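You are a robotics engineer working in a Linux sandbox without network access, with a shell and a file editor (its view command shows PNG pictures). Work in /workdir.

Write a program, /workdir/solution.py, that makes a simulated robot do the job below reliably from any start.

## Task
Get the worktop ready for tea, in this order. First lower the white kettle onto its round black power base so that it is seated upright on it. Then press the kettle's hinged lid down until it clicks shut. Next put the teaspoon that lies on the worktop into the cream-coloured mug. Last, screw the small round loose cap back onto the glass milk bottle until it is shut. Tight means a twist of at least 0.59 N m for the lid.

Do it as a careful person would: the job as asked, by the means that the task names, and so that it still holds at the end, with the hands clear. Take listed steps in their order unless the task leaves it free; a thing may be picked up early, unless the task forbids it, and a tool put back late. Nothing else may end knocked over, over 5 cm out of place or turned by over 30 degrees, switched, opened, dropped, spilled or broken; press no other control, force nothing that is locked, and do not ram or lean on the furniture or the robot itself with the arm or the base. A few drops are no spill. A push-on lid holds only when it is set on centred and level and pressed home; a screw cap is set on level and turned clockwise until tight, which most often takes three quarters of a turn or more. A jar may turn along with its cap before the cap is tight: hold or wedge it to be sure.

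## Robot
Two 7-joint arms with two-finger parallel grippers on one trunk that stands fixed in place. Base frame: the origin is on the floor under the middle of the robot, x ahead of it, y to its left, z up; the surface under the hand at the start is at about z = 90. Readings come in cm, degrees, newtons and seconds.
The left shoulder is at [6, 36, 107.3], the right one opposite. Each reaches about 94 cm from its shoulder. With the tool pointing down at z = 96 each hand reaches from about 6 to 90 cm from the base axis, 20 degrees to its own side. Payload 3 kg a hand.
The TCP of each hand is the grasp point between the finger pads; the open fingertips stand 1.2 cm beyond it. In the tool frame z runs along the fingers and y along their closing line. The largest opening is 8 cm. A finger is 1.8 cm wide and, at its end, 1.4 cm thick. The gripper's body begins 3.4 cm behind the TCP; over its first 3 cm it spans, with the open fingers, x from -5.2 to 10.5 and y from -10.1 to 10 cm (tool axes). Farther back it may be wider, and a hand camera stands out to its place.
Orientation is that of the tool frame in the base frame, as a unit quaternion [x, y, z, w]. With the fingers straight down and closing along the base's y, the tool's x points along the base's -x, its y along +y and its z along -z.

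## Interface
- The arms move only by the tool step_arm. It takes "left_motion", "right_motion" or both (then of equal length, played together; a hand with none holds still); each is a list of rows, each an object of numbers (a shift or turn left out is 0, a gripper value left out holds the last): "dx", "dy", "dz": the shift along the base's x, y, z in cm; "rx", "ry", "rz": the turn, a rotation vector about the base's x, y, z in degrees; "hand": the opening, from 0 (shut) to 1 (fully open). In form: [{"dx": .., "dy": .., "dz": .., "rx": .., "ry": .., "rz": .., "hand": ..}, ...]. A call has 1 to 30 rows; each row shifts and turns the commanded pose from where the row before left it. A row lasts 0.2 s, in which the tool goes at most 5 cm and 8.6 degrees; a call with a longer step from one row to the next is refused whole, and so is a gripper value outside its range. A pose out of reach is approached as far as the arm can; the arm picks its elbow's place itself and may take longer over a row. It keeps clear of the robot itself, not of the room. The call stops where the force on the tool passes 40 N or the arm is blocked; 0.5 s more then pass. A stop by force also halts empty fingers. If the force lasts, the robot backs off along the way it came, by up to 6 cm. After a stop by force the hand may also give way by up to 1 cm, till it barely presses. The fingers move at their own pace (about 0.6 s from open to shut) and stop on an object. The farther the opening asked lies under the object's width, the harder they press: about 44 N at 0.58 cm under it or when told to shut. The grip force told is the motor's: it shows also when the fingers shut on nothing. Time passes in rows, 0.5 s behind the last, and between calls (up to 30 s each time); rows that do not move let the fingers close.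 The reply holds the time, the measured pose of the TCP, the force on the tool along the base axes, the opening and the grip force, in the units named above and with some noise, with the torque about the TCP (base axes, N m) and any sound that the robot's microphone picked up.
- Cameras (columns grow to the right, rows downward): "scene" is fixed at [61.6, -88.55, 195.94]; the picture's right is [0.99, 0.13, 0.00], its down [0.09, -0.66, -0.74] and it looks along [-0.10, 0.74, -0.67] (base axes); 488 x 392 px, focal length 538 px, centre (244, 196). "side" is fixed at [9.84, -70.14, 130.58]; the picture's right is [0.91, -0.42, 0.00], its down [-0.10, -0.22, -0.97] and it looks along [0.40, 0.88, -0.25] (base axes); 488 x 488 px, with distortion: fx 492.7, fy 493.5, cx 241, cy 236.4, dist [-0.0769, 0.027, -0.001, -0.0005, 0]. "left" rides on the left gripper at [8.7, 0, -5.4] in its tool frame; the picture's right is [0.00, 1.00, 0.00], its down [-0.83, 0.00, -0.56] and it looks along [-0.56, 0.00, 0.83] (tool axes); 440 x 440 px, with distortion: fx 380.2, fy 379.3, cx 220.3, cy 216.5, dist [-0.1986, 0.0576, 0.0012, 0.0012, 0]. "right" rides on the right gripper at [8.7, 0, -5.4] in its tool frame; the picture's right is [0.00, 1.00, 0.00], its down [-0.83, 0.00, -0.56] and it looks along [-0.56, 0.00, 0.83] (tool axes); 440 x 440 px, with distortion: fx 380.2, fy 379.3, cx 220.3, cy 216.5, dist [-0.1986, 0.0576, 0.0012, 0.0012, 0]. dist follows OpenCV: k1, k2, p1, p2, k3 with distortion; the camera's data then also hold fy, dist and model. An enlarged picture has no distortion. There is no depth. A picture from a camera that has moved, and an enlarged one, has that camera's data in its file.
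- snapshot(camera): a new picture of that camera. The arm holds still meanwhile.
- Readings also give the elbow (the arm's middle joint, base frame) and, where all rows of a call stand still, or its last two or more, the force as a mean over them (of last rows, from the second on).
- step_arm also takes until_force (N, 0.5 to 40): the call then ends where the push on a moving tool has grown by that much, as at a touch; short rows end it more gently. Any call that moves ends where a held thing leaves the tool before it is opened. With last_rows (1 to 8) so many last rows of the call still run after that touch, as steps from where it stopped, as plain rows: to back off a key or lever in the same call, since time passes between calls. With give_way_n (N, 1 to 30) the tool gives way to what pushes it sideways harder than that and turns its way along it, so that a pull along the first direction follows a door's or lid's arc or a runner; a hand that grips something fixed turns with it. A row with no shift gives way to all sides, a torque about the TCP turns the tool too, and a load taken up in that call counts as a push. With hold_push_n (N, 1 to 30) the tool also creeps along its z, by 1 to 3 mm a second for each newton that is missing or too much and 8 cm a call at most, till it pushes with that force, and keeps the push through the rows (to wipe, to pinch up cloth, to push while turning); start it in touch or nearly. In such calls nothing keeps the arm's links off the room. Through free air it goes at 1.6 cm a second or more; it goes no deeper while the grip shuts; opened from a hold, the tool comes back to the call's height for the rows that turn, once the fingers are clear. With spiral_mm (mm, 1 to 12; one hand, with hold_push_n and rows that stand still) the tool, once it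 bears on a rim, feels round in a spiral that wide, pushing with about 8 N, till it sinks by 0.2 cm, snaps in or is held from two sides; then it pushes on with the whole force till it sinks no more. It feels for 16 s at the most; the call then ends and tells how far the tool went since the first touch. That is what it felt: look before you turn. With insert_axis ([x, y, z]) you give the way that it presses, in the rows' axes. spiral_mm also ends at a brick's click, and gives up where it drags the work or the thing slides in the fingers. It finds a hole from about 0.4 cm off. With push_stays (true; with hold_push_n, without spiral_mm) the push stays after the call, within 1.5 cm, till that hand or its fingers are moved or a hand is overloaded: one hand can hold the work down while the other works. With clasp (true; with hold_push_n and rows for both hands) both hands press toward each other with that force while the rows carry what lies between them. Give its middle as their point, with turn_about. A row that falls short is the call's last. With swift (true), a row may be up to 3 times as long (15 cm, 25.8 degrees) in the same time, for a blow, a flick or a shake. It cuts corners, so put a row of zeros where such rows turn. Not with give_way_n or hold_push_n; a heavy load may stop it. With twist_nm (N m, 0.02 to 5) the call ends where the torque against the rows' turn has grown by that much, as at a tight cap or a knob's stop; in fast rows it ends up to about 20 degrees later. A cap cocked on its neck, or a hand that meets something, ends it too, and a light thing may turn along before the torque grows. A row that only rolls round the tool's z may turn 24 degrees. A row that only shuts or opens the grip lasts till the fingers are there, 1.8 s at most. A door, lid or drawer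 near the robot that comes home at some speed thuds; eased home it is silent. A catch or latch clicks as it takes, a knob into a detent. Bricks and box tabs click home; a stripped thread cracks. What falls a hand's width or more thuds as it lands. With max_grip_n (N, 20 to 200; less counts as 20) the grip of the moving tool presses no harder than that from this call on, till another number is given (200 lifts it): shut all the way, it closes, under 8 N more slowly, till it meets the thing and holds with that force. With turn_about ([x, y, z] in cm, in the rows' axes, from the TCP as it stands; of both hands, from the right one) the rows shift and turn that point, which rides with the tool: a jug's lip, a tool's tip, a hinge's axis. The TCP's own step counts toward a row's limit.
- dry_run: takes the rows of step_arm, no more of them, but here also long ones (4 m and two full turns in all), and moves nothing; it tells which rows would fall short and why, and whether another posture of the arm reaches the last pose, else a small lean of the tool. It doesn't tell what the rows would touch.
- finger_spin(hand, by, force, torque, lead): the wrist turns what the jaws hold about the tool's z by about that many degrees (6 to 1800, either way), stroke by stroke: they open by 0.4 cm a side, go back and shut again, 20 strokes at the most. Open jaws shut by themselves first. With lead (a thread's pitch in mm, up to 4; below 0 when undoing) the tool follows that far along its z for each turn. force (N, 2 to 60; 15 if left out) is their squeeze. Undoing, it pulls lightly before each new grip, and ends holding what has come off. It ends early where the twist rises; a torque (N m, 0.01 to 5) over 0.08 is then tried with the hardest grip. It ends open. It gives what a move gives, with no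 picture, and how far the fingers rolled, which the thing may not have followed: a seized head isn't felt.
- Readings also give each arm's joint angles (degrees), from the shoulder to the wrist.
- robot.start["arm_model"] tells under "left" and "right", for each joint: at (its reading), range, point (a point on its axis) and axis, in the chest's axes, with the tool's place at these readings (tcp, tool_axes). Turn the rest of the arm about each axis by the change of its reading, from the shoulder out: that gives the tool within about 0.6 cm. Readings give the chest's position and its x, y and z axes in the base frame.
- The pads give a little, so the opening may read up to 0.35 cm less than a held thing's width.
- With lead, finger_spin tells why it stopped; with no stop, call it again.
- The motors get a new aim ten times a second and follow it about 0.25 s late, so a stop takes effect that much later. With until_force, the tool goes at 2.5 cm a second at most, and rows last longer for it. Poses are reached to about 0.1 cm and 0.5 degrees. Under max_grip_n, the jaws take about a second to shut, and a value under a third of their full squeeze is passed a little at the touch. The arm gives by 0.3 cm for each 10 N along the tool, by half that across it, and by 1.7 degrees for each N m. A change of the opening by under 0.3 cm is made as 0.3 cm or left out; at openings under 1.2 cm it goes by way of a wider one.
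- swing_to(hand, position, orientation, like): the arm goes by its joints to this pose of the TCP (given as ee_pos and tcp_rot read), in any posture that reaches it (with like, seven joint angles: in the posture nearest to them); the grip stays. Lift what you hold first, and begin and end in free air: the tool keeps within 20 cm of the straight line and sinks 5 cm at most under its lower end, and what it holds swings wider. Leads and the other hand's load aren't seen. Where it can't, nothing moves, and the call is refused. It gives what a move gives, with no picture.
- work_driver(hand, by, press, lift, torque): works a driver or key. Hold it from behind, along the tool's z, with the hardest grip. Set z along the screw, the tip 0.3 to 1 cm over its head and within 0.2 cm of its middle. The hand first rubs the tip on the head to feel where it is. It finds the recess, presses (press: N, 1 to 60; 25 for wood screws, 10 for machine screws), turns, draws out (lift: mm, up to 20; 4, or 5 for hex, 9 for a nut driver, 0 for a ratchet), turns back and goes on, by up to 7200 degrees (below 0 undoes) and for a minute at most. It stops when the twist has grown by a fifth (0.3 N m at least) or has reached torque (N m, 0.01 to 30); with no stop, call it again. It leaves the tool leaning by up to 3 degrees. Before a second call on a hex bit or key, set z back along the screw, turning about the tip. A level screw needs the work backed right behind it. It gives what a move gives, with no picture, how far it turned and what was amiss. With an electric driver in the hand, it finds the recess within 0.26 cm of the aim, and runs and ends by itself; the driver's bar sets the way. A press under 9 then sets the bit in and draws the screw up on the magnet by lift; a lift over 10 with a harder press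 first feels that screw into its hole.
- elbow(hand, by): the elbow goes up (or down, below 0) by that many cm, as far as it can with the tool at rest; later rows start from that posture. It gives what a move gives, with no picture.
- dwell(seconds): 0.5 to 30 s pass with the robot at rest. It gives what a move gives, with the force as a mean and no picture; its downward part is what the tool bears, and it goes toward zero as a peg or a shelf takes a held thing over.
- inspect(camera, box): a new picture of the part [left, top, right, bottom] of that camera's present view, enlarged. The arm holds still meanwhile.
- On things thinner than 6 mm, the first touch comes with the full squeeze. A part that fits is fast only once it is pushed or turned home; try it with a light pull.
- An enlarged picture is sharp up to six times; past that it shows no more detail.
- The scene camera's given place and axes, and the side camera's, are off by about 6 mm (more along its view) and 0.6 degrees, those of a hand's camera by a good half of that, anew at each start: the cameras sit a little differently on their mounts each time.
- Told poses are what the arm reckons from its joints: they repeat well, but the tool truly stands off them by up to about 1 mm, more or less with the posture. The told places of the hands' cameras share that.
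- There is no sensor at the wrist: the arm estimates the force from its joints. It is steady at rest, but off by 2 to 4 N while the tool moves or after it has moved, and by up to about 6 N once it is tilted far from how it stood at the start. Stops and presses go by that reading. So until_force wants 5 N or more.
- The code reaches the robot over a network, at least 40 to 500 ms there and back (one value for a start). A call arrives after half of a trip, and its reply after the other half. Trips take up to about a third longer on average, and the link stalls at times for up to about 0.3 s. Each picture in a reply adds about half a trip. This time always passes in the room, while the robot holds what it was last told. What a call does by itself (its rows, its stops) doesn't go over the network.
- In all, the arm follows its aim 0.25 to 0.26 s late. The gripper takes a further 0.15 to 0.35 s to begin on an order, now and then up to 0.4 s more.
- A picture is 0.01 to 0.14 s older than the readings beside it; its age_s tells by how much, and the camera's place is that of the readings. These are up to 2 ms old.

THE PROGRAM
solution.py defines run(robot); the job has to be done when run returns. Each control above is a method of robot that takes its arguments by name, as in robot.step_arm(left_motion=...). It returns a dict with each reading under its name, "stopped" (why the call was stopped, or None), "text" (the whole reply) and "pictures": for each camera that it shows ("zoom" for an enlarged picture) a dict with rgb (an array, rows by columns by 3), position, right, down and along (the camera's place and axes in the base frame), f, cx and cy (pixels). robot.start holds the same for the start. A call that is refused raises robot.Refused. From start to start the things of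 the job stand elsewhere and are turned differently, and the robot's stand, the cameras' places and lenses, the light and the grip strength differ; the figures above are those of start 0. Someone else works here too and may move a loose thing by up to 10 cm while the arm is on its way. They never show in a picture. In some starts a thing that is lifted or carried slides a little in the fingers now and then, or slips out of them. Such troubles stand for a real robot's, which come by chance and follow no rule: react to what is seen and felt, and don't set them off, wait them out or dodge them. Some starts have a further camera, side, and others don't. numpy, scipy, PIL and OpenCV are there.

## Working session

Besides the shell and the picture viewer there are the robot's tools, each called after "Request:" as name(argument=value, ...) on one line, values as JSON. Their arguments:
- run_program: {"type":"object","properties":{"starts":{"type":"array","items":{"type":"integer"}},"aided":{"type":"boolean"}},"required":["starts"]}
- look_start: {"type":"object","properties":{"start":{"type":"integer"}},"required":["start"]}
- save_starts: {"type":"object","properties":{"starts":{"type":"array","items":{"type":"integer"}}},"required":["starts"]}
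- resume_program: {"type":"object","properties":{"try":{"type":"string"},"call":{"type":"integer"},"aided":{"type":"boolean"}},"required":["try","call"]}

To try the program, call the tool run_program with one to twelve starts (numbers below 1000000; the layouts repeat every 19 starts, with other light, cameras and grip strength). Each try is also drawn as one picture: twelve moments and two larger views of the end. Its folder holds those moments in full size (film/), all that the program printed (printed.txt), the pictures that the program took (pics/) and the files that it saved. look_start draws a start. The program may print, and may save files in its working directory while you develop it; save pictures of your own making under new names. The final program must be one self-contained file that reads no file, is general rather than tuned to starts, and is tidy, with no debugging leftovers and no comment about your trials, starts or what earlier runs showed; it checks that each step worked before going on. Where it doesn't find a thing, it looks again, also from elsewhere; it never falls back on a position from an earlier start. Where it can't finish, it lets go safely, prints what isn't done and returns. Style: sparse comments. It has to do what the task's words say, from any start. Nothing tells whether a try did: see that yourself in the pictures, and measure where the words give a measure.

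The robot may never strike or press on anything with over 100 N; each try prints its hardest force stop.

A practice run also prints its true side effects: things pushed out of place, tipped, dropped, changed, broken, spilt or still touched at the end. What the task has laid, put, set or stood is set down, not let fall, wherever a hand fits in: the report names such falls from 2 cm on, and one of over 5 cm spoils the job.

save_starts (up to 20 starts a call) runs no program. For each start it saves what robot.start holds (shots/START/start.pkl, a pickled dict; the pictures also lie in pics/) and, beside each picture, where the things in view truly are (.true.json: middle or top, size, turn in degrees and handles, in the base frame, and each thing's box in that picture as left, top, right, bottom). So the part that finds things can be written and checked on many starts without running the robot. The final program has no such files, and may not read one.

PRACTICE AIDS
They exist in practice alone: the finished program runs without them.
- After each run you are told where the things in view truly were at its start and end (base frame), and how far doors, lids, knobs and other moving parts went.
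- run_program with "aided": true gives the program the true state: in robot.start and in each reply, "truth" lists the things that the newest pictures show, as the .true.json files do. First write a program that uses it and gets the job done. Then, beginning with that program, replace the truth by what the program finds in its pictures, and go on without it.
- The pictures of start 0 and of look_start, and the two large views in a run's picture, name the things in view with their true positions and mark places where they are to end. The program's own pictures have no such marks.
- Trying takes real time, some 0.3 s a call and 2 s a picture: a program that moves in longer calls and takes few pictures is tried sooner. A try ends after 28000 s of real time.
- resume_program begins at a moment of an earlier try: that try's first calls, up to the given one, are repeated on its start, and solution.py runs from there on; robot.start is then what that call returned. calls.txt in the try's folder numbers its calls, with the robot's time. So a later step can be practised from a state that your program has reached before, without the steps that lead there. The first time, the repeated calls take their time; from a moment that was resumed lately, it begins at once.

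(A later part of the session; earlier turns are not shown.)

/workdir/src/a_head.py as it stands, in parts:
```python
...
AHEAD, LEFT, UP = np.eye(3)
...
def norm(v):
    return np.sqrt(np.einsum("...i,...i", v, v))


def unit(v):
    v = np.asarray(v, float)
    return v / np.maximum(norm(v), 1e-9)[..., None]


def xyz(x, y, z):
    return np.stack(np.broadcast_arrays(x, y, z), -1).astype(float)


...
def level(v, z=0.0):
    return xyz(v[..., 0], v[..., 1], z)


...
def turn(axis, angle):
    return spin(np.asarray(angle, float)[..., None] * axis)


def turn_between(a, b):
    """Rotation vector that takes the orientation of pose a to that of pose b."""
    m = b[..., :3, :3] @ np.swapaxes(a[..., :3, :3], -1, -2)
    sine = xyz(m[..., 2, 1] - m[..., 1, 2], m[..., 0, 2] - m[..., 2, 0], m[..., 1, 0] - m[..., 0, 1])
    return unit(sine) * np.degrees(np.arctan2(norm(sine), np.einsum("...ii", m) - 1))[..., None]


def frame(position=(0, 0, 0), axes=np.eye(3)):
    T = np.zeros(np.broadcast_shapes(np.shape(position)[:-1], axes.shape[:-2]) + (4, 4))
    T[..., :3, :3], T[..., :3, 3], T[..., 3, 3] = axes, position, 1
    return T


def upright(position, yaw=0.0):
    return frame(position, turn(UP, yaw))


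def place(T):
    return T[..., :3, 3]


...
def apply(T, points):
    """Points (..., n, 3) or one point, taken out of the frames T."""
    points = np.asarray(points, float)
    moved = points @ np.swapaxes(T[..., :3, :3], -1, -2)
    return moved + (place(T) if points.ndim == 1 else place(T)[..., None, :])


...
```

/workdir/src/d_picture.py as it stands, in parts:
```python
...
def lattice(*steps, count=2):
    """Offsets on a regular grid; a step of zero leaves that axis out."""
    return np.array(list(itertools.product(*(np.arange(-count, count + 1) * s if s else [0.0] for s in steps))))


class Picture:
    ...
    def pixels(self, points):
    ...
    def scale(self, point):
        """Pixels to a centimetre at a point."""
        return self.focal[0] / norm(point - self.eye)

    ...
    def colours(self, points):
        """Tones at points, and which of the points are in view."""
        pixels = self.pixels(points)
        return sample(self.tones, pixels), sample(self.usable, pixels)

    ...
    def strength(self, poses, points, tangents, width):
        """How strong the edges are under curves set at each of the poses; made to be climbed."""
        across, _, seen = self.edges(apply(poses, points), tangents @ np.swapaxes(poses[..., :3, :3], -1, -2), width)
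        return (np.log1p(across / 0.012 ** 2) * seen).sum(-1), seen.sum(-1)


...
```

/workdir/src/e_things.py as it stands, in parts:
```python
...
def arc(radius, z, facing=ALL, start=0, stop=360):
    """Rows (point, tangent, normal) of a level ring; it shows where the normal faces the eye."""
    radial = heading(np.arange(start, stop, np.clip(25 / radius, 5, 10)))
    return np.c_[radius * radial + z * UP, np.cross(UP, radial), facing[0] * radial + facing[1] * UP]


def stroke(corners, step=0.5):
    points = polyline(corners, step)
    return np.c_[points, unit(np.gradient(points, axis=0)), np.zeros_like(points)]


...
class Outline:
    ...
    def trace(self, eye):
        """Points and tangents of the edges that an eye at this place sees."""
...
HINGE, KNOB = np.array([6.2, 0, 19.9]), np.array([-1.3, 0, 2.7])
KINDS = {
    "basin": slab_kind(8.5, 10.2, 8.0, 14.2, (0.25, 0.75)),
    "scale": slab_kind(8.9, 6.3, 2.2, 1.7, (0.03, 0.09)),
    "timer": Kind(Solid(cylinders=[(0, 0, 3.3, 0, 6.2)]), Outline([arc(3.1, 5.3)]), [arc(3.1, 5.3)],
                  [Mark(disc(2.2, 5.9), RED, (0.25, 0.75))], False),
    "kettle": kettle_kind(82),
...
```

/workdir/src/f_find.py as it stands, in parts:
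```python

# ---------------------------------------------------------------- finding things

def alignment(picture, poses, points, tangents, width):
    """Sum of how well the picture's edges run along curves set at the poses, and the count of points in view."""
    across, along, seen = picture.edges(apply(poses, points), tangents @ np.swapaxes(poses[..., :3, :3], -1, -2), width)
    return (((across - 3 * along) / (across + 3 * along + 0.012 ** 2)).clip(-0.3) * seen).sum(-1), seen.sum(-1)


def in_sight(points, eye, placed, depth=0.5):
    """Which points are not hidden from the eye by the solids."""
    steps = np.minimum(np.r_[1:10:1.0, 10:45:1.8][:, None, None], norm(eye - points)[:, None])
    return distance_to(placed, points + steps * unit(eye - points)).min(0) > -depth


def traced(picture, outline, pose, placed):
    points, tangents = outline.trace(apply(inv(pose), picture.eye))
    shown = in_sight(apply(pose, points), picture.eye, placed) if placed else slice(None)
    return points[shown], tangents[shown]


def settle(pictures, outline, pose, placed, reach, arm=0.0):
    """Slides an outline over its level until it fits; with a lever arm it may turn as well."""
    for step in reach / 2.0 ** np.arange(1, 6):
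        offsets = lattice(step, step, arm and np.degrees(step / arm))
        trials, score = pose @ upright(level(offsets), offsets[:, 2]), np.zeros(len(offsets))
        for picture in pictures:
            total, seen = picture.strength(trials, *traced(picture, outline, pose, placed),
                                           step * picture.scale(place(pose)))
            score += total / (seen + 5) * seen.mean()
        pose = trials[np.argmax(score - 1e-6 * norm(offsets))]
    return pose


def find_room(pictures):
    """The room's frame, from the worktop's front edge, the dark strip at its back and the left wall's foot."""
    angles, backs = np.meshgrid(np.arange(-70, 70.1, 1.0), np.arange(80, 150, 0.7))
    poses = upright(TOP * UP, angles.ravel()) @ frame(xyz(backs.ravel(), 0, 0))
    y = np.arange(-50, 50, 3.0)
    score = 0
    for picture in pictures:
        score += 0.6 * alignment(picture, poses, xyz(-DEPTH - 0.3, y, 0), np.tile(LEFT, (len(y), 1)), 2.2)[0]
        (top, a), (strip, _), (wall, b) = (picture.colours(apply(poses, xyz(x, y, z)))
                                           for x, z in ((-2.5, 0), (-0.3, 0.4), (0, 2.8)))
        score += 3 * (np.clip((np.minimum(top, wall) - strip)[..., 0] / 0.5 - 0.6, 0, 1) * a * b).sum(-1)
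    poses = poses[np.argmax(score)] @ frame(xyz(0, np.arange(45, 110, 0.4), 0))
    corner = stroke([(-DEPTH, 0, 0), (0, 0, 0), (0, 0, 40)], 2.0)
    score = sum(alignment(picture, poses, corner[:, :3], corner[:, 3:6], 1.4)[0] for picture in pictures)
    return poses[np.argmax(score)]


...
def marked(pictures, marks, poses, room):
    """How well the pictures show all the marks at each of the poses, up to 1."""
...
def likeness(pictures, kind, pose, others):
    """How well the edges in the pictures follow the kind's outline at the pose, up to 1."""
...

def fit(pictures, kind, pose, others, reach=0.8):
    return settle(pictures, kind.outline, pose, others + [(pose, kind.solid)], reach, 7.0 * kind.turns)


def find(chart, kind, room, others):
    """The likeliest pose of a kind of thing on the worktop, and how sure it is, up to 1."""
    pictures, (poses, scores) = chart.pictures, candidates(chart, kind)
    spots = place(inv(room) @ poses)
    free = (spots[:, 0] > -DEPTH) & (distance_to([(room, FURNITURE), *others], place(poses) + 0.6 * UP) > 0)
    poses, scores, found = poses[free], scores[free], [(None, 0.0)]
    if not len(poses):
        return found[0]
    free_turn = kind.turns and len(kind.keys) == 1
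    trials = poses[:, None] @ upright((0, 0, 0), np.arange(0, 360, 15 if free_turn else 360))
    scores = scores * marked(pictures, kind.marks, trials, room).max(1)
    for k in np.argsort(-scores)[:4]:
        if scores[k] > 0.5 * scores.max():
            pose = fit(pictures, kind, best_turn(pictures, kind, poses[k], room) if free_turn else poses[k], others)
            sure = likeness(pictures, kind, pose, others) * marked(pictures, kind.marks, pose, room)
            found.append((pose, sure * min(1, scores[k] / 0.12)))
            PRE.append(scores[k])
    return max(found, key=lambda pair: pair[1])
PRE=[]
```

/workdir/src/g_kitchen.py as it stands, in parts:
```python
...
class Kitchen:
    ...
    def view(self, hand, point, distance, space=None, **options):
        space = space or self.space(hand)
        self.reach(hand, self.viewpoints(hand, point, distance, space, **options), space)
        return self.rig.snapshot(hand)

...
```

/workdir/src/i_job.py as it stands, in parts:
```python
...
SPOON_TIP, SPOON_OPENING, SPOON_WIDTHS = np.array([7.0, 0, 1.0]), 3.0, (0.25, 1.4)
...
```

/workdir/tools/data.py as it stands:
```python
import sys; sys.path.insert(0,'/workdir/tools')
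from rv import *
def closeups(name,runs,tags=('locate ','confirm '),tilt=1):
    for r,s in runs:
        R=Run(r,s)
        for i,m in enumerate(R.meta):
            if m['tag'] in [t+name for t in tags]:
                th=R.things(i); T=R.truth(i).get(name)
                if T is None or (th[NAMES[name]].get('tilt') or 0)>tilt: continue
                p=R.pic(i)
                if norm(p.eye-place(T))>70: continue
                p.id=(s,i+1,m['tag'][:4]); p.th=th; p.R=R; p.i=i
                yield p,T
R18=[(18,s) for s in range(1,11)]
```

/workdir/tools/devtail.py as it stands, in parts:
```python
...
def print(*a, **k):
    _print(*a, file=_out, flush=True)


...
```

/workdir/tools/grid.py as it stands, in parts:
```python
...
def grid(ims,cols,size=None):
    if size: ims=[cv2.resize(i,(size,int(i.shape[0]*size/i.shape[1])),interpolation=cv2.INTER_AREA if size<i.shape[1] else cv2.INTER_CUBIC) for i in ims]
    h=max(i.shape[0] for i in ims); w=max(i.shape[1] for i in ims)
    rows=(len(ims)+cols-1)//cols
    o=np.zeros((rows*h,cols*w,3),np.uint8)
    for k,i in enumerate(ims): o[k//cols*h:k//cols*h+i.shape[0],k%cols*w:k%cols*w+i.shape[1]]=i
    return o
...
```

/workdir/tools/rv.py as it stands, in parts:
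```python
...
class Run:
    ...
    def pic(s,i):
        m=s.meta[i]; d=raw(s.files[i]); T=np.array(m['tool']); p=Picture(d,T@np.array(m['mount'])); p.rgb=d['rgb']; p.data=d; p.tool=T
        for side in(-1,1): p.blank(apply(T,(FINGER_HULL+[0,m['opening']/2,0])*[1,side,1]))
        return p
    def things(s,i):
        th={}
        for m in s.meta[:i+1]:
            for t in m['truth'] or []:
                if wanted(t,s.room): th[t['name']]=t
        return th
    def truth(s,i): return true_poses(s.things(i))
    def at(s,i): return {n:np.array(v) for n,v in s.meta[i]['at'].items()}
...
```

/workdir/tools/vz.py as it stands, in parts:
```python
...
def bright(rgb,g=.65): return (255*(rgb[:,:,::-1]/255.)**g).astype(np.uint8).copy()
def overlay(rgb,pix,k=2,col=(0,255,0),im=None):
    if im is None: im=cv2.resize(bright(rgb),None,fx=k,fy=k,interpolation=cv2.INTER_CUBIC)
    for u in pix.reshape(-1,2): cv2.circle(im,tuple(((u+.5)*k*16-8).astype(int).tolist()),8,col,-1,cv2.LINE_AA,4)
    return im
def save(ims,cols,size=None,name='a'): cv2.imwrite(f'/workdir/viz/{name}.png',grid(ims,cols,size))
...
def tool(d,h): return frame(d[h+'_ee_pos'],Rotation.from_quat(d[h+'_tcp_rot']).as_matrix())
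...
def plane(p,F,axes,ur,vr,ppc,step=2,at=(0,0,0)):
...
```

View /workdir/viz/a.png

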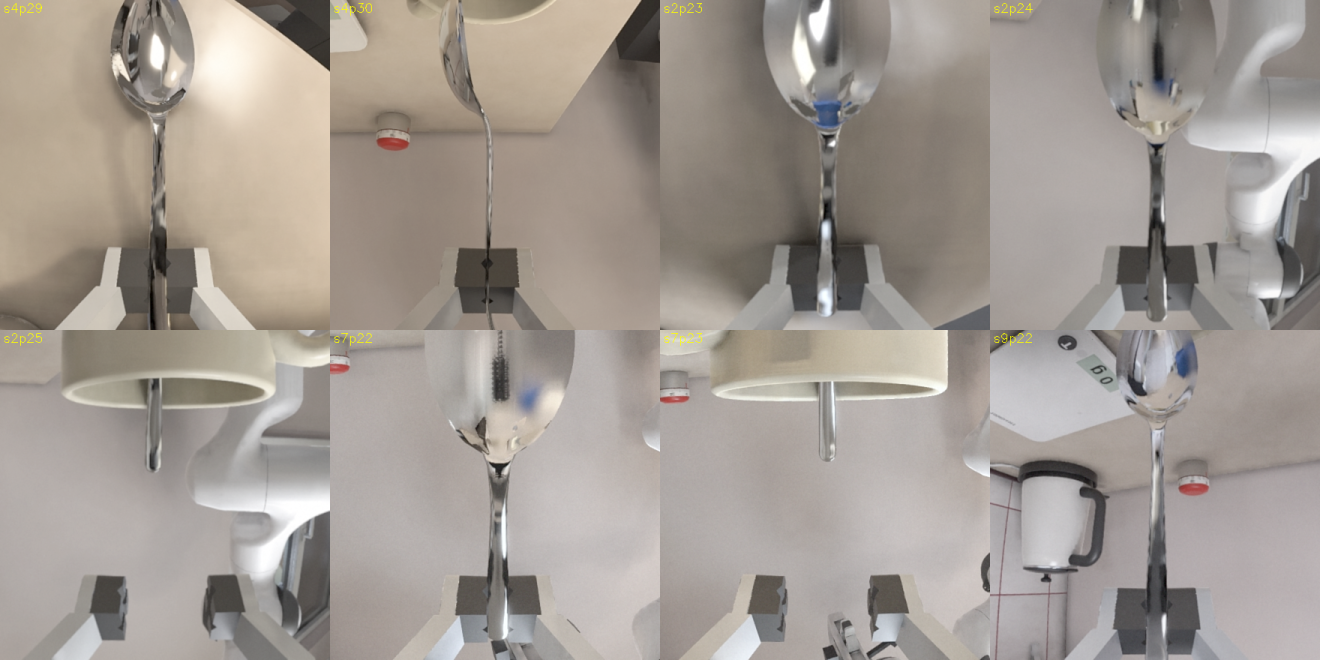

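```bash
cd /workdir; python3 - <<'E'
p='src/f_find.py'; s=open(p).read()
a=s.index('def settle'); b=s.index('def find_room')
s=s[:a]+'''def settle(pictures, outline, pose, placed, reach, arm=0.0):
    """Slides an outline over its level until it fits; with a lever arm it may turn as well."""
    first = pose
    for step in reach / 2.0 ** np.arange(1, 6):
        offsets = lattice(step, step, arm and np.degrees(step / arm))
        trials, score = pose @ upright(level(offsets), offsets[:, 2]), np.full(len(offsets), 1e-3)
        for picture in pictures:
            total, seen = picture.strength(trials, *traced(picture, outline, pose, placed),
                                           step * picture.scale(place(pose)))
            score += total / (seen + 5) * seen.mean()
        strayed = np.hypot(norm(place(trials) - place(first)), arm * np.radians(norm(turn_between(first, trials))))
        pose = trials[np.argmax(np.log(score) - STAY * (strayed / reach) ** 2)]
    return pose


'''+s[b:]
s=s.replace('''# ---------------------------------------------------------------- finding things
''','''# ---------------------------------------------------------------- finding things

STAY = 0.04

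''')
s=s.replace("place(poses) + 0.6 * UP","place(poses) + 0.8 * UP")
s=s.replace('''            sure = likeness(pictures, kind, pose, others) * marked(pictures, kind.marks, pose, room)
            found.append((pose, sure * min(1, scores[k] / 0.12)))
            PRE.append(scores[k])
''','''            found.append((pose, likeness(pictures, kind, pose, others) * marked(pictures, kind.marks, pose, room)))
''').replace("PRE=[]\n","")
s=s.replace('''def fit(pictures, kind, pose, others, reach=0.8):
    return settle(pictures, kind.outline, pose, others + [(pose, kind.solid)], reach, 7.0 * kind.turns)''','''def fit(pictures, kind, pose, others):
    return settle(pictures, kind.outline, pose, others + [(pose, kind.solid)], 0.8, 7.0 * kind.turns)''')
s+='''

def between_pads(picture, tool, outline, pose):
    """How a thing at the pose has swivelled and slid between the pads (a move of it), and how sure that is."""
    edges, offset = outline.trace(apply(inv(pose), picture.eye)), np.zeros(3)
    for step, swivel in ((0.4, 110), (0.2, 10), (0.1, 4), (0.04, 2)):
        offsets = np.vstack([offset + lattice(step, 0, step) + angle * LEFT for angle in np.linspace(-1, 1, 73) * swivel])
        moves = tool @ frame(offsets * [1, 0, 1], turn(LEFT, offsets[:, 1])) @ inv(tool)
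        total, seen = alignment(picture, moves @ pose, *edges, (0.04 + 0.2 * step) * picture.scale(place(tool)))
        score = total / (0.5 * (seen + len(edges[0])))
        best = np.argmax(score - 0.03 * np.minimum(norm(offsets / [0.5, 5, 0.5]), 2))
        offset = offsets[best]
    return moves[best], score[best]
'''
open(p,'w').write(s)
E
cat > /tmp/s4.py <<'E'
import sys; sys.path.insert(0,"/workdir/tools")
from data import *
ims=[]
def roll(a): return frame((-4,0,0.53),turn(AHEAD,a)@turn(LEFT,7*abs(a)/90))@frame((4,0,-0.53))
for r,s in R18:
    R=Run(r,s)
    for i,m in enumerate(R.meta):
        if m['tag'] not in('confirm mug','confirm cap'): continue
        P=R.pic(i); n='spoon' if 'mug' in m['tag'] else 'cap'
        if n=='cap' and m['opening']>5: continue
        j=max(k for k in range(i) if R.meta[k]['tag']=='' and n in R.meta[k]['at'] and R.meta[k]['opening']<4.5) if n=='spoon' else None
        held=inv(R.at(j)[n])@np.array(R.meta[j]['tool']) if n=='spoon' else inv(R.at(i)['cap'])@P.tool
        pose=P.tool@inv(held); out=[]
        for a in ((0,90,-90) if n=='spoon' else (0,)):
            mv,q=between_pads(P,P.tool,KINDS[n].outline,pose@roll(a)); out.append((q,a,mv))
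        q,a,mv=max(out,key=lambda x:x[0]); loc=inv(P.tool)@mv@P.tool; t=R.things(i)[NAMES[n]]
        f=mv@pose; 
        print(n,s,i+1,m['opening'],'q',np.array([o[0] for o in out]),'move',place(loc),'%.1f'%turn_between(np.eye(4),loc)[1],'centre err',apply(f,(0,0,0.7 if n=='spoon' else .6))-t['centre'],'before',apply(pose,(0,0,0.7 if n=='spoon' else .6))-t['centre'],t.get('tilt'))
        im=cv2.resize(bright(P.rgb),None,fx=1,fy=1); pts,_=KINDS[n].outline.trace(apply(inv(f),P.eye)); overlay(None,P.pixels(apply(f@roll(a),pts)),1,im=im); ims.append(im)
save(ims,7,200)
E
python3 /tmp/s4.py
```

```text
spoon 1 37 0.63 q [0.29 0.26 0.31] move [ 0.48 -0.    0.94] -70.9 centre err [3.23 2.37 1.55] before [ 0.33  0.15 -0.2 ] 75
cap 1 58 4.26 q [0.46] move [0.5 0.  0.6] 36.3 centre err [-0.11 -0.97 -0.5 ] before [ 0.06 -0.06 -0.04] 0
spoon 2 24 0.64 q [0.39 0.41 0.22] move [-0.3  -0.    0.78] -91.2 centre err [-2.56  3.26  2.62] before [-0.   -0.28 -0.42] 74
cap 2 38 4.21 q [0.68] move [-0.5  -0.    0.36] 1.0 centre err [-0.32 -0.34 -0.25] before [-0.07  0.08  0.11] 0
spoon 3 24 0.68 q [0.46 0.23 0.44] move [ 0.1   0.   -0.12] -0.9 centre err [ 0.04 -0.07  0.05] before [0.01 0.01 0.04] 73
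cap 3 38 4.22 q [0.61] move [-0.04  0.    0.04] 0.1 centre err [ 0.1  -0.09 -0.07] before [ 0.12 -0.06 -0.03] 0
spoon 4 30 0.11 q [0.27 0.56 0.26] move [1.4  0.   0.02] -9.3 centre err [-0.22 -0.55 -0.73] before [-0.24 -0.11  0.17] 100
cap 4 51 4.2 q [0.59] move [-0.66 -0.    0.6 ] -3.9 centre err [-0.58 -0.43 -0.54] before [-0.03  0.03  0.06] 0
spoon 5 33 0.7 q [0.57 0.4  0.47] move [0.84 0.   0.56] 52.5 centre err [-0.43  3.05  0.71] before [ 0.01  0.03 -0.05] 72
cap 5 57 4.23 q [0.61] move [0.04 0.   0.  ] 1.7 centre err [-0.06 -0.25  0.07] before [-0.06 -0.18  0.07] 0
spoon 6 24 0.7 q [0.49 0.34 0.63] move [-0.48  0.    0.18] -44.1 centre err [1.93 2.57 1.  ] before [-0.02  0.04  0.01] 71
cap 6 38 4.22 q [0.62] move [-0.18 -0.    0.18] 0.5 centre err [-0.08  0.18 -0.16] before [-0.02  0.02  0.02] 0
spoon 7 22 0.7 q [0.37 0.2  0.3 ] move [-0.5  0.   0.2] -0.8 centre err [-0.08  0.36  0.45] before [-0.04 -0.04  0.04] 71
cap 7 35 4.27 q [0.66] move [ 0.12  0.   -0.16] 1.7 centre err [0.15 0.05 0.03] before [ 0.02 -0.03 -0.13] 0
spoon 8 24 0.7 q [0.49 0.36 0.45] move [-0.1  0.   0.1] -1.9 centre err [-0.23 -0.21 -0.  ] before [-0.06 -0.01 -0.01] 73
cap 8 38 4.25 q [0.63] move [-0.12 -0.    0.06] -0.6 centre err [-0.09 -0.03 -0.09] before [-0.01  0.07 -0.03] 0
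spoon 9 22 0.72 q [0.45 0.33 0.42] move [-0.12  0.    0.12] 1.7 centre err [-0.1   0.13 -0.01] before [-0.11  0.1  -0.01] 73
cap 9 36 4.22 q [0.43] move [ 0.9 -0.   0.3] 90.2 centre err [-0.62 -1.76  0.39] before [-0.   -0.09 -0.12] 0
spoon 10 22 0.68 q [0.53 0.49 0.32] move [0.26 0.   1.04] -7.1 centre err [-0.73 -0.7  -0.92] before [ 0.03 -0.03  0.01] 71
cap 10 36 4.27 q [0.6] move [ 0.04  0.   -0.04] -0.3 centre err [-0.04  0.02 -0.04] before [-0.06 -0.01 -0.08] 0
```

View /workdir/viz/a.png

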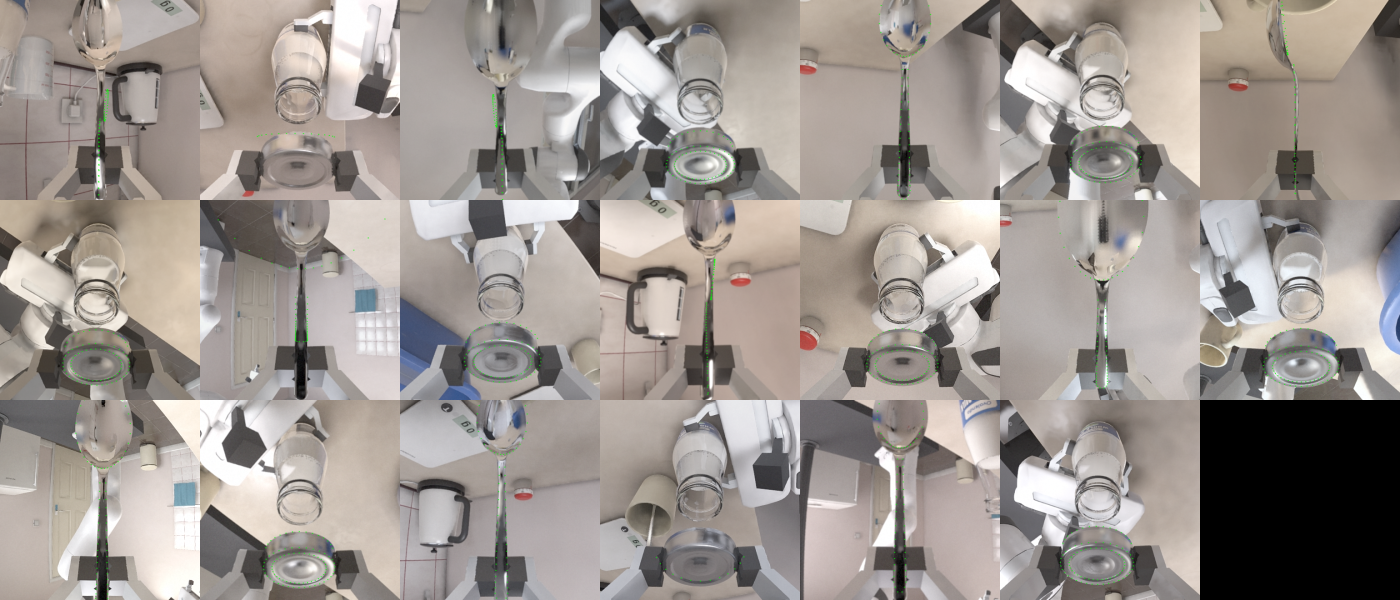

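```bash
cd /workdir; cat > /tmp/s4.py <<'E'
import sys; sys.path.insert(0,"/workdir/tools")
from data import *
ims=[]
half=np.array([(1.6,0.17,1.2),(2.3,0.3,1.12),(2.75,0.62,1.0),(3.4,1.15,0.9),(4.4,1.45,0.85),(5.5,1.35,0.9),(6.5,0.85,1.0),(6.95,0.15,1.0)])
B1=np.vstack([stroke(half*[1,s,1],0.15) for s in(-1,1)]); B2=KINDS['spoon'].keys[1]
for r,s in R18:
    R=Run(r,s)
    for i,m in enumerate(R.meta):
        if m['tag']!='confirm mug': continue
        P=R.pic(i); n='spoon'
        j=max(k for k in range(i) if R.meta[k]['tag']=='' and n in R.meta[k]['at'] and R.meta[k]['opening']<4.5)
        held=inv(R.at(j)[n])@np.array(R.meta[j]['tool']); pose=P.tool@inv(held); A=np.arange(-20,100,2.0); D=np.arange(-.4,1.3,.2)
        moves=P.tool@frame(axes=turn(LEFT,A))@inv(P.tool); T=moves[:,None]@pose@frame(xyz(D,0,0))
        print(s,m['opening'],'down' if apply(moves[-1]@pose,(7,0,1))[2]>0 else '',end=' ')
        for B in (B1,B2):
          for w in (2.2,3.5):
            tot,seen=alignment(P,T,B[:,:3],B[:,3:6],w); sc=(tot/(seen+0.15*len(B))).max(1); near=np.abs(A)<=8
            print('| %.2f@%d  %.2f@%d'%(sc[near].max(),A[near][sc[near].argmax()],sc[A>14].max(),A[A>14][sc[A>14].argmax()]),end=' ')
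        print()
        im=bright(P.rgb); overlay(None,P.pixels(apply(pose,B1[:,:3])),1,im=im); overlay(None,P.pixels(apply(moves[30]@pose,B1[:,:3])),1,(0,0,255),im=im); ims.append(im[:260,100:340])
save(ims,5)
E
python3 /tmp/s4.py
```

```text
1 0.63 down | 0.21@-2  0.06@64 | 0.20@-8  0.09@64 | 0.31@4  0.32@16 | 0.34@0  0.26@22 
2 0.64 down | 0.36@-2  0.16@18 | 0.34@0  0.14@18 | 0.25@-2  0.15@48 | 0.20@4  0.15@48 
3 0.68 down | 0.42@0  0.18@20 | 0.45@2  0.19@38 | 0.55@0  0.27@28 | 0.51@0  0.28@34 
4 0.11 down | 0.21@6  0.14@52 | 0.19@8  0.16@54 | 0.20@6  0.19@52 | 0.18@6  0.26@52 
5 0.7 down | 0.37@0  0.24@16 | 0.41@0  0.28@22 | 0.57@-8  0.30@22 | 0.47@-8  0.27@16 
6 0.7 down | 0.39@2  0.27@16 | 0.35@4  0.26@16 | 0.38@-4  0.29@16 | 0.47@8  0.37@16 
7 0.7 down | 0.32@4  0.05@16 | 0.29@-2  0.06@18 | 0.39@-6  0.03@16 | 0.30@0  0.11@16 
8 0.7 down | 0.43@2  0.12@16 | 0.42@2  0.15@18 | 0.48@0  0.24@18 | 0.38@-4  0.21@18 
9 0.72 down | 0.28@0  0.16@16 | 0.26@0  0.13@28 | 0.40@-2  0.20@60 | 0.37@0  0.32@16 
10 0.68 down | 0.46@2  0.19@20 | 0.42@0  0.23@16 | 0.58@-2  0.29@18 | 0.54@-2  0.21@22 
```

View /workdir/viz/a.png

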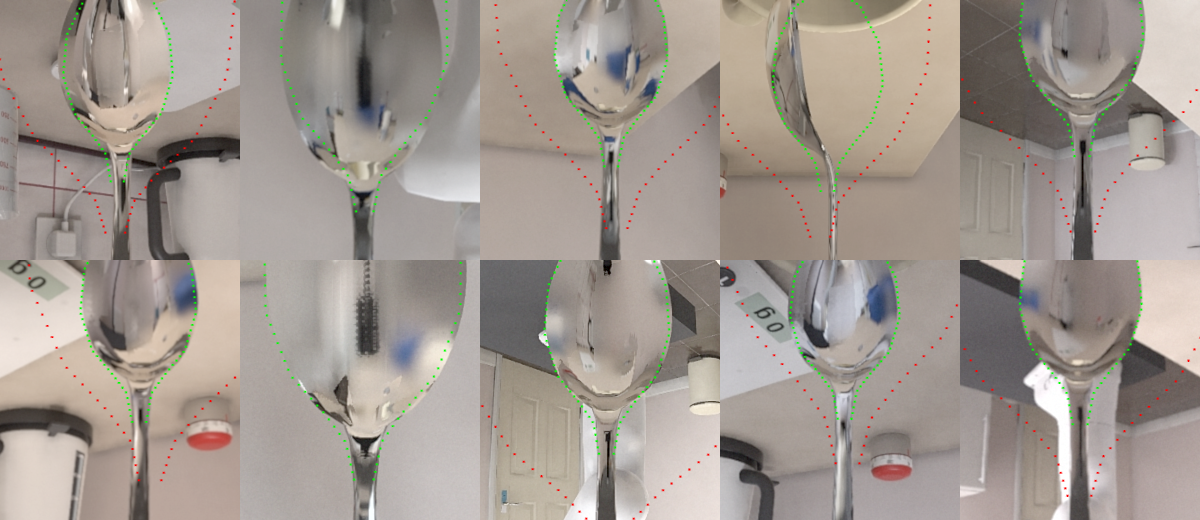

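```bash
cd /workdir; sed -i 's/A=np.arange(-20,100,2.0)/A=np.arange(-20,90,2.0)/; s/turn(LEFT,A))/turn(LEFT,-A))/; s/for B in (B1,B2):/for B in (B1,np.vstack([B1,B2,B2])):/; s/for w in (2.2,3.5)/for w in (1.4,2.2)/' /tmp/s4.py; python3 /tmp/s4.py
```

```text
1 0.63 down | 0.23@6  0.11@58 | 0.21@2  0.09@68 | 0.23@2  0.08@16 | 0.22@-6  0.08@18 
2 0.64 down | 0.34@2  0.08@44 | 0.36@2  0.08@16 | 0.26@0  0.05@54 | 0.28@2  0.05@62 
3 0.68 down | 0.37@0  0.16@16 | 0.42@0  0.11@16 | 0.43@0  0.17@16 | 0.47@0  0.12@16 
4 0.11 down | 0.16@-6  0.08@18 | 0.21@-6  0.09@18 | 0.14@-8  0.07@18 | 0.19@-6  0.09@18 
5 0.7 down | 0.40@0  0.22@16 | 0.37@0  0.25@16 | 0.43@-4  0.30@16 | 0.41@8  0.32@16 
6 0.7 down | 0.41@-6  0.14@16 | 0.39@-2  0.13@20 | 0.40@-2  0.13@16 | 0.38@-2  0.12@16 
7 0.7 down | 0.33@-4  0.08@70 | 0.32@-4  0.10@70 | 0.25@2  0.07@42 | 0.30@0  0.10@40 
8 0.7 down | 0.43@0  0.10@22 | 0.43@-2  0.14@46 | 0.45@0  0.14@24 | 0.39@4  0.15@46 
9 0.72 down | 0.30@2  0.08@16 | 0.28@0  0.11@16 | 0.29@2  0.09@16 | 0.32@2  0.09@16 
10 0.68 down | 0.46@-2  0.14@24 | 0.46@-2  0.17@16 | 0.49@0  0.19@16 | 0.48@0  0.22@16 
```

```bash
cd /workdir; python3 - <<'E'
p='src/f_find.py'; s=open(p).read()
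s=s[:s.index('def between_pads')]+'''def spoon_in_hand(picture, tool, held, rolled):
    """The tool's pose in the frame of a spoon that may have swivelled and slid between the pads; and how sure that is."""
    pitches, slides = (grid.ravel() for grid in np.meshgrid(np.arange(-10, 90, 2.0), np.arange(-0.4, 2.1, 0.2)))
    helds, scores = frame(xyz(-slides, 0, 0)) @ held @ frame(axes=turn(LEFT, pitches)), []
    for roll in (-90, 90) if rolled else (0,):
        spoons = tool @ inv(helds) @ frame(SPOON_GRIP, turn(AHEAD, roll) @ turn(LEFT, 7 * rolled)) @ frame(-SPOON_GRIP)
        total, seen = alignment(picture, spoons, SPOON_BOWL[:, :3], SPOON_BOWL[:, 3:6], 1.4)
        scores.append(total / (seen + 12))
    scores = np.max(scores, 0)
    return helds[np.argmax(scores - 0.01 * np.minimum(np.abs(pitches / 5) + np.abs(slides / 0.5), 4))], scores.max()


def spoon_in_mug(picture, mug):
    """How surely the picture shows a spoon's handle that leans on the mug's rim from inside."""
    azimuth, skew, pitch = np.meshgrid(np.arange(0, 360, 3.0), np.arange(-20, 21, 10.0), np.arange(55, 76, 5.0))
    spoons = (mug @ upright((0, 0, 0), azimuth) @ frame((-3.3, 0, 9.5), turn(UP, skew) @ turn(LEFT, pitch))
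              @ frame(-SPOON_GRIP))
    handle, scores = KINDS["spoon"].keys[0], []
    for part in (handle[handle[:, 0] < SPOON_GRIP[0] - 0.5], handle[handle[:, 0] > SPOON_GRIP[0] + 0.5]):
        total, seen = alignment(picture, spoons, part[:, :3], part[:, 3:6], 0.1 * picture.scale(place(mug)))
        scores.append(total / (seen + 2))
    return np.min(scores, 0).max()
'''
open(p,'w').write(s)
p='src/e_things.py'; s=open(p).read()
s=s.replace('''KINDS = {
''','''SPOON_GRIP, SPOON_TIP = np.array([-3.6, 0, 0.58]), np.array([7.0, 0, 1.0])
SPOON_BOWL = np.vstack([stroke([(x, side * y, z) for x, y, z in (
    (1.6, 0.17, 1.2), (2.3, 0.3, 1.12), (2.75, 0.62, 1.0), (3.4, 1.15, 0.9), (4.4, 1.45, 0.85), (5.5, 1.35, 0.9),
    (6.5, 0.85, 1.0), (6.95, 0.15, 1.0))], 0.15) for side in (-1, 1)])
KINDS = {
''')
open(p,'w').write(s)
E
cat > /tmp/s5.py <<'E'
import sys; sys.path.insert(0,"/workdir/tools")
from data import *
pos,neg=[],[]
for r,s in R18:
    R=Run(r,s)
    for i,m in enumerate(R.meta):
        th=R.things(i)
        if m['tag']=='confirm mug':
            P=R.pic(i); j=max(k for k in range(i) if R.meta[k]['tag']=='' and 'spoon' in R.meta[k]['at'] and R.meta[k]['opening']<4.5)
            held=inv(R.at(j)['spoon'])@np.array(R.meta[j]['tool']); h,q=spoon_in_hand(P,P.tool,held,m['opening']<.35)
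            print('hand',s,'%.2f'%q,'pitch %.0f'%norm(turn_between(h,held)),apply(P.tool@inv(h),(0,0,.7))-th['teaspoon']['centre'])
        if m['tag'] not in('survey','locate mug') or 'teaspoon' not in th or 'mug' not in th: continue
        P=R.pic(i); mug=R.truth(i)['mug']
        if P.colours(apply(mug,arc(6,12)[:,:3]))[1].mean()<.99: continue
        (pos if norm(level(place(mug)-th['teaspoon']['centre']))<3 else neg).append('%.2f(s%dp%d%s)'%(spoon_in_mug(P,mug),s,i+1,m['tag'][0]))
print('pos',*sorted(pos)); print('neg',len(neg),*sorted(neg)[::-1][:12])
E
python3 /tmp/s5.py
```

```text
hand 1 0.23 pitch 2 [ 0.43  0.23 -0.18]
hand 2 0.34 pitch 2 [-0.13 -0.09 -0.04]
hand 3 0.38 pitch 0 [0.01 0.01 0.04]
hand 4 0.60 pitch 6 [-0.21 -0.57 -0.  ]
hand 5 0.41 pitch 0 [ 0.01  0.03 -0.05]
hand 6 0.41 pitch 6 [-0.25 -0.27  0.07]
hand 7 0.33 pitch 4 [-0.01 -0.34 -0.1 ]
hand 8 0.44 pitch 0 [-0.06 -0.01 -0.01]
hand 9 0.30 pitch 2 [-0.04  0.24 -0.03]
hand 10 0.47 pitch 2 [0.13 0.06 0.02]
pos 0.07(s4p33s) 0.13(s4p41s) 0.14(s4p34s) 0.14(s9p27s) 0.20(s10p26s) 0.21(s4p36l) 0.35(s5p39s) 0.36(s3p29s) 0.36(s6p28s) 0.45(s9p28s) 0.53(s10p27s) 0.59(s5p48s) 0.61(s5p38s) 0.64(s2p28s) 0.64(s6p29s) 0.66(s3p28s)
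neg 59 0.65(s4p16s) 0.65(s1p32s) 0.64(s7p5s) 0.64(s4p24s) 0.64(s10p16s) 0.62(s3p6s) 0.61(s1p23s) 0.56(s9p15s) 0.56(s1p6s) 0.55(s6p6s) 0.55(s10p6s) 0.54(s9p16s)
```

```bash
cd /workdir; cat > /tmp/s5.py <<'E'
import sys; sys.path.insert(0,"/workdir/tools")
from data import *
pos,neg=[],[]; ims=[[],[]]
pts=lattice(.2,.2,0,count=14); pts=pts[norm(pts)<2.8]+[0,0,9.5]
for r,s in R18:
    R=Run(r,s)
    for i,m in enumerate(R.meta):
        th=R.things(i)
        if m['tag'] not in('survey','locate mug') or 'teaspoon' not in th or 'mug' not in th: continue
        P=R.pic(i); mug=R.truth(i)['mug']
        if P.colours(apply(mug,arc(5,10)[:,:3]))[1].mean()<.99 or s==4: continue
        t=P.colours(apply(mug,pts))[0]; inside=norm(level(place(mug)-th['teaspoon']['centre']))<3
        v=(t[:,3]>.6).mean()
        (pos if inside else neg).append((round(v,2),s,i+1,m['tag'][0],plane(P,mug,(0,1),(-6,6),(-6,6),10,step=100,at=(0,0,9.5))))
pos.sort(key=lambda x:x[0]); neg.sort(key=lambda x:-x[0])
print('pos',[x[:4] for x in pos]); print('neg',len(neg),[x[:4] for x in neg[:10]],[x[0] for x in neg if x[3]=='l'])
save([x[4] for x in pos[:10]+neg[:10]+[x for x in neg if x[3]=='l'][:10]],10)
E
python3 /tmp/s5.py | sed 's/np.float64//g'
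```

```text
pos [((0.14), 9, 26, 's'), ((0.21), 10, 27, 's'), ((0.22), 3, 28, 's'), ((0.34), 6, 29, 's'), ((0.39), 6, 28, 's'), ((0.44), 9, 27, 's'), ((0.47), 5, 39, 's'), ((0.49), 2, 28, 's'), ((0.5), 5, 38, 's'), ((0.5), 5, 48, 's'), ((0.52), 9, 28, 's'), ((0.56), 5, 37, 's'), ((0.6), 3, 29, 's'), ((0.73), 10, 26, 's'), ((0.77), 8, 28, 's')]
neg 57 [((0.45), 10, 15, 's'), ((0.34), 3, 18, 's'), ((0.34), 6, 5, 's'), ((0.33), 5, 5, 's'), ((0.33), 10, 5, 's'), ((0.32), 2, 17, 's'), ((0.32), 2, 20, 'l'), ((0.32), 7, 16, 's'), ((0.32), 8, 5, 's'), ((0.3), 7, 5, 's')] [(0.32), (0.17), (0.17), (0.14), (0.14), (0.1), (0.08), (0.06), (0.06), (0.05), (0.03), (0.02)]
```

View /workdir/viz/a.png

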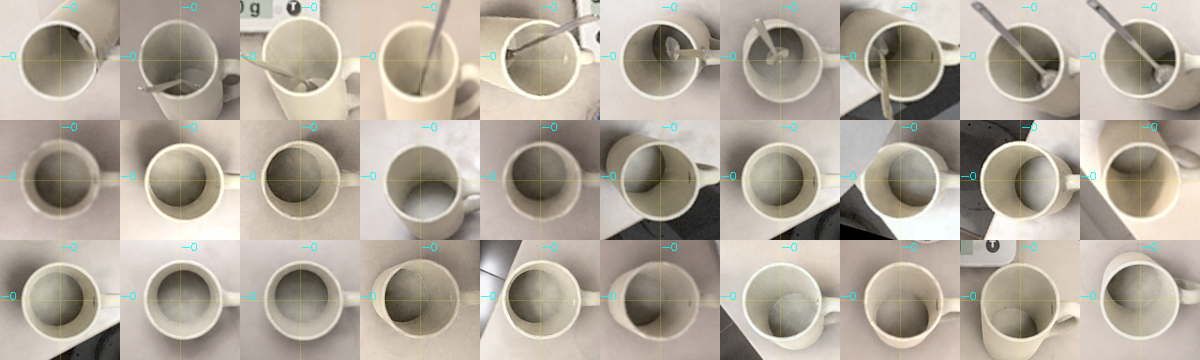

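```bash
cd /workdir; python3 - <<'E'
p='src/f_find.py'; s=open(p).read()
s=s[:s.index('def spoon_in_mug')]+'''def spoon_in_mug(picture, mug):
    """How surely the picture shows a spoon's handle that leans out of the mug, both within its mouth and beyond it."""
    azimuth, skew, pitch = np.meshgrid(np.arange(0, 360, 3.0), np.arange(-20, 21, 10.0), np.arange(55, 76, 5.0))
    spoons = upright((0, 0, 0), azimuth) @ frame((-3.3, 0, 9.5), turn(UP, skew) @ turn(LEFT, pitch)) @ frame(-SPOON_GRIP)
    handle, eye = KINDS["spoon"].keys[0], apply(inv(mug), picture.eye)
    points = apply(spoons, handle[:, :3])
    radius = norm(level(points + (eye - points) * (9.5 - points[..., 2:]) / (eye[2] - points[..., 2:])))
    agreement, seen = agreements(picture, mug @ spoons, handle[:, :3], handle[:, 3:6], 0.08 * picture.scale(place(mug)))
    parts = seen * [radius < 3.2, (radius > 4.3) & (points[..., 2] > 9.5)]
    return ((agreement * parts).sum(-1) / (parts.sum(-1) + 5)).min(0).max()
'''
a=s.index('def alignment'); b=s.index('def in_sight')
s=s[:a]+'''def agreements(picture, poses, points, tangents, width):
    """How well the picture's edges run along curves set at the poses, point by point, and which points are in view."""
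    across, along, seen = picture.edges(apply(poses, points), tangents @ np.swapaxes(poses[..., :3, :3], -1, -2), width)
    return ((across - 3 * along) / (across + 3 * along + 0.012 ** 2)).clip(-0.3), seen


def alignment(picture, poses, points, tangents, width):
    agreement, seen = agreements(picture, poses, points, tangents, width)
    return (agreement * seen).sum(-1), seen.sum(-1)


'''+s[b:]
open(p,'w').write(s)
E
cat > /tmp/s5.py <<'E'
import sys; sys.path.insert(0,"/workdir/tools")
from data import *
pos,neg=[],[]
for r,s in R18:
    R=Run(r,s)
    for i,m in enumerate(R.meta):
        th=R.things(i)
        if m['tag'] not in('survey','locate mug') or 'teaspoon' not in th or 'mug' not in th or s==4: continue
        P=R.pic(i); mug=R.truth(i)['mug']
        if P.colours(apply(mug,arc(6,12)[:,:3]))[1].mean()<.99: continue
        (pos if norm(level(place(mug)-th['teaspoon']['centre']))<3 else neg).append('%.2f(s%dp%d%s %.0f)'%(spoon_in_mug(P,mug),s,i+1,m['tag'][0],np.degrees(np.arcsin(unit(P.eye-place(mug)-9.5*UP)[2]))))
print('pos',*sorted(pos)); print('neg',len(neg),*sorted(neg)[::-1][:12]); print([x for x in neg if 'l' in x])
E
python3 /tmp/s5.py
```

```text
pos 0.12(s5p39s 79) 0.14(s9p27s 70) 0.18(s10p26s 79) 0.18(s10p27s 62) 0.18(s6p28s 53) 0.20(s3p29s 80) 0.31(s9p28s 37) 0.35(s2p28s 62) 0.36(s3p28s 54) 0.49(s6p29s 51) 0.50(s5p38s 58) 0.52(s5p48s 59)
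neg 51 0.33(s1p42s 42) 0.28(s1p32s 43) 0.21(s10p16s 58) 0.17(s7p5s 62) 0.16(s1p24s 40) 0.15(s9p5s 52) 0.14(s10p6s 63) 0.13(s2p17s 70) 0.13(s1p7s 52) 0.13(s1p6s 65) 0.13(s1p5s 44) 0.12(s6p6s 60)
['0.10(s1p25l 54)', '0.05(s1p33l 51)', '-0.04(s1p43l 76)', '-0.06(s2p20l 86)', '-0.07(s5p20l 87)', '-0.08(s5p29l 86)', '0.00(s6p20l 74)', '0.01(s7p18l 71)', '-0.03(s8p20l 84)', '-0.02(s9p18l 73)', '-0.01(s10p18l 72)']
```

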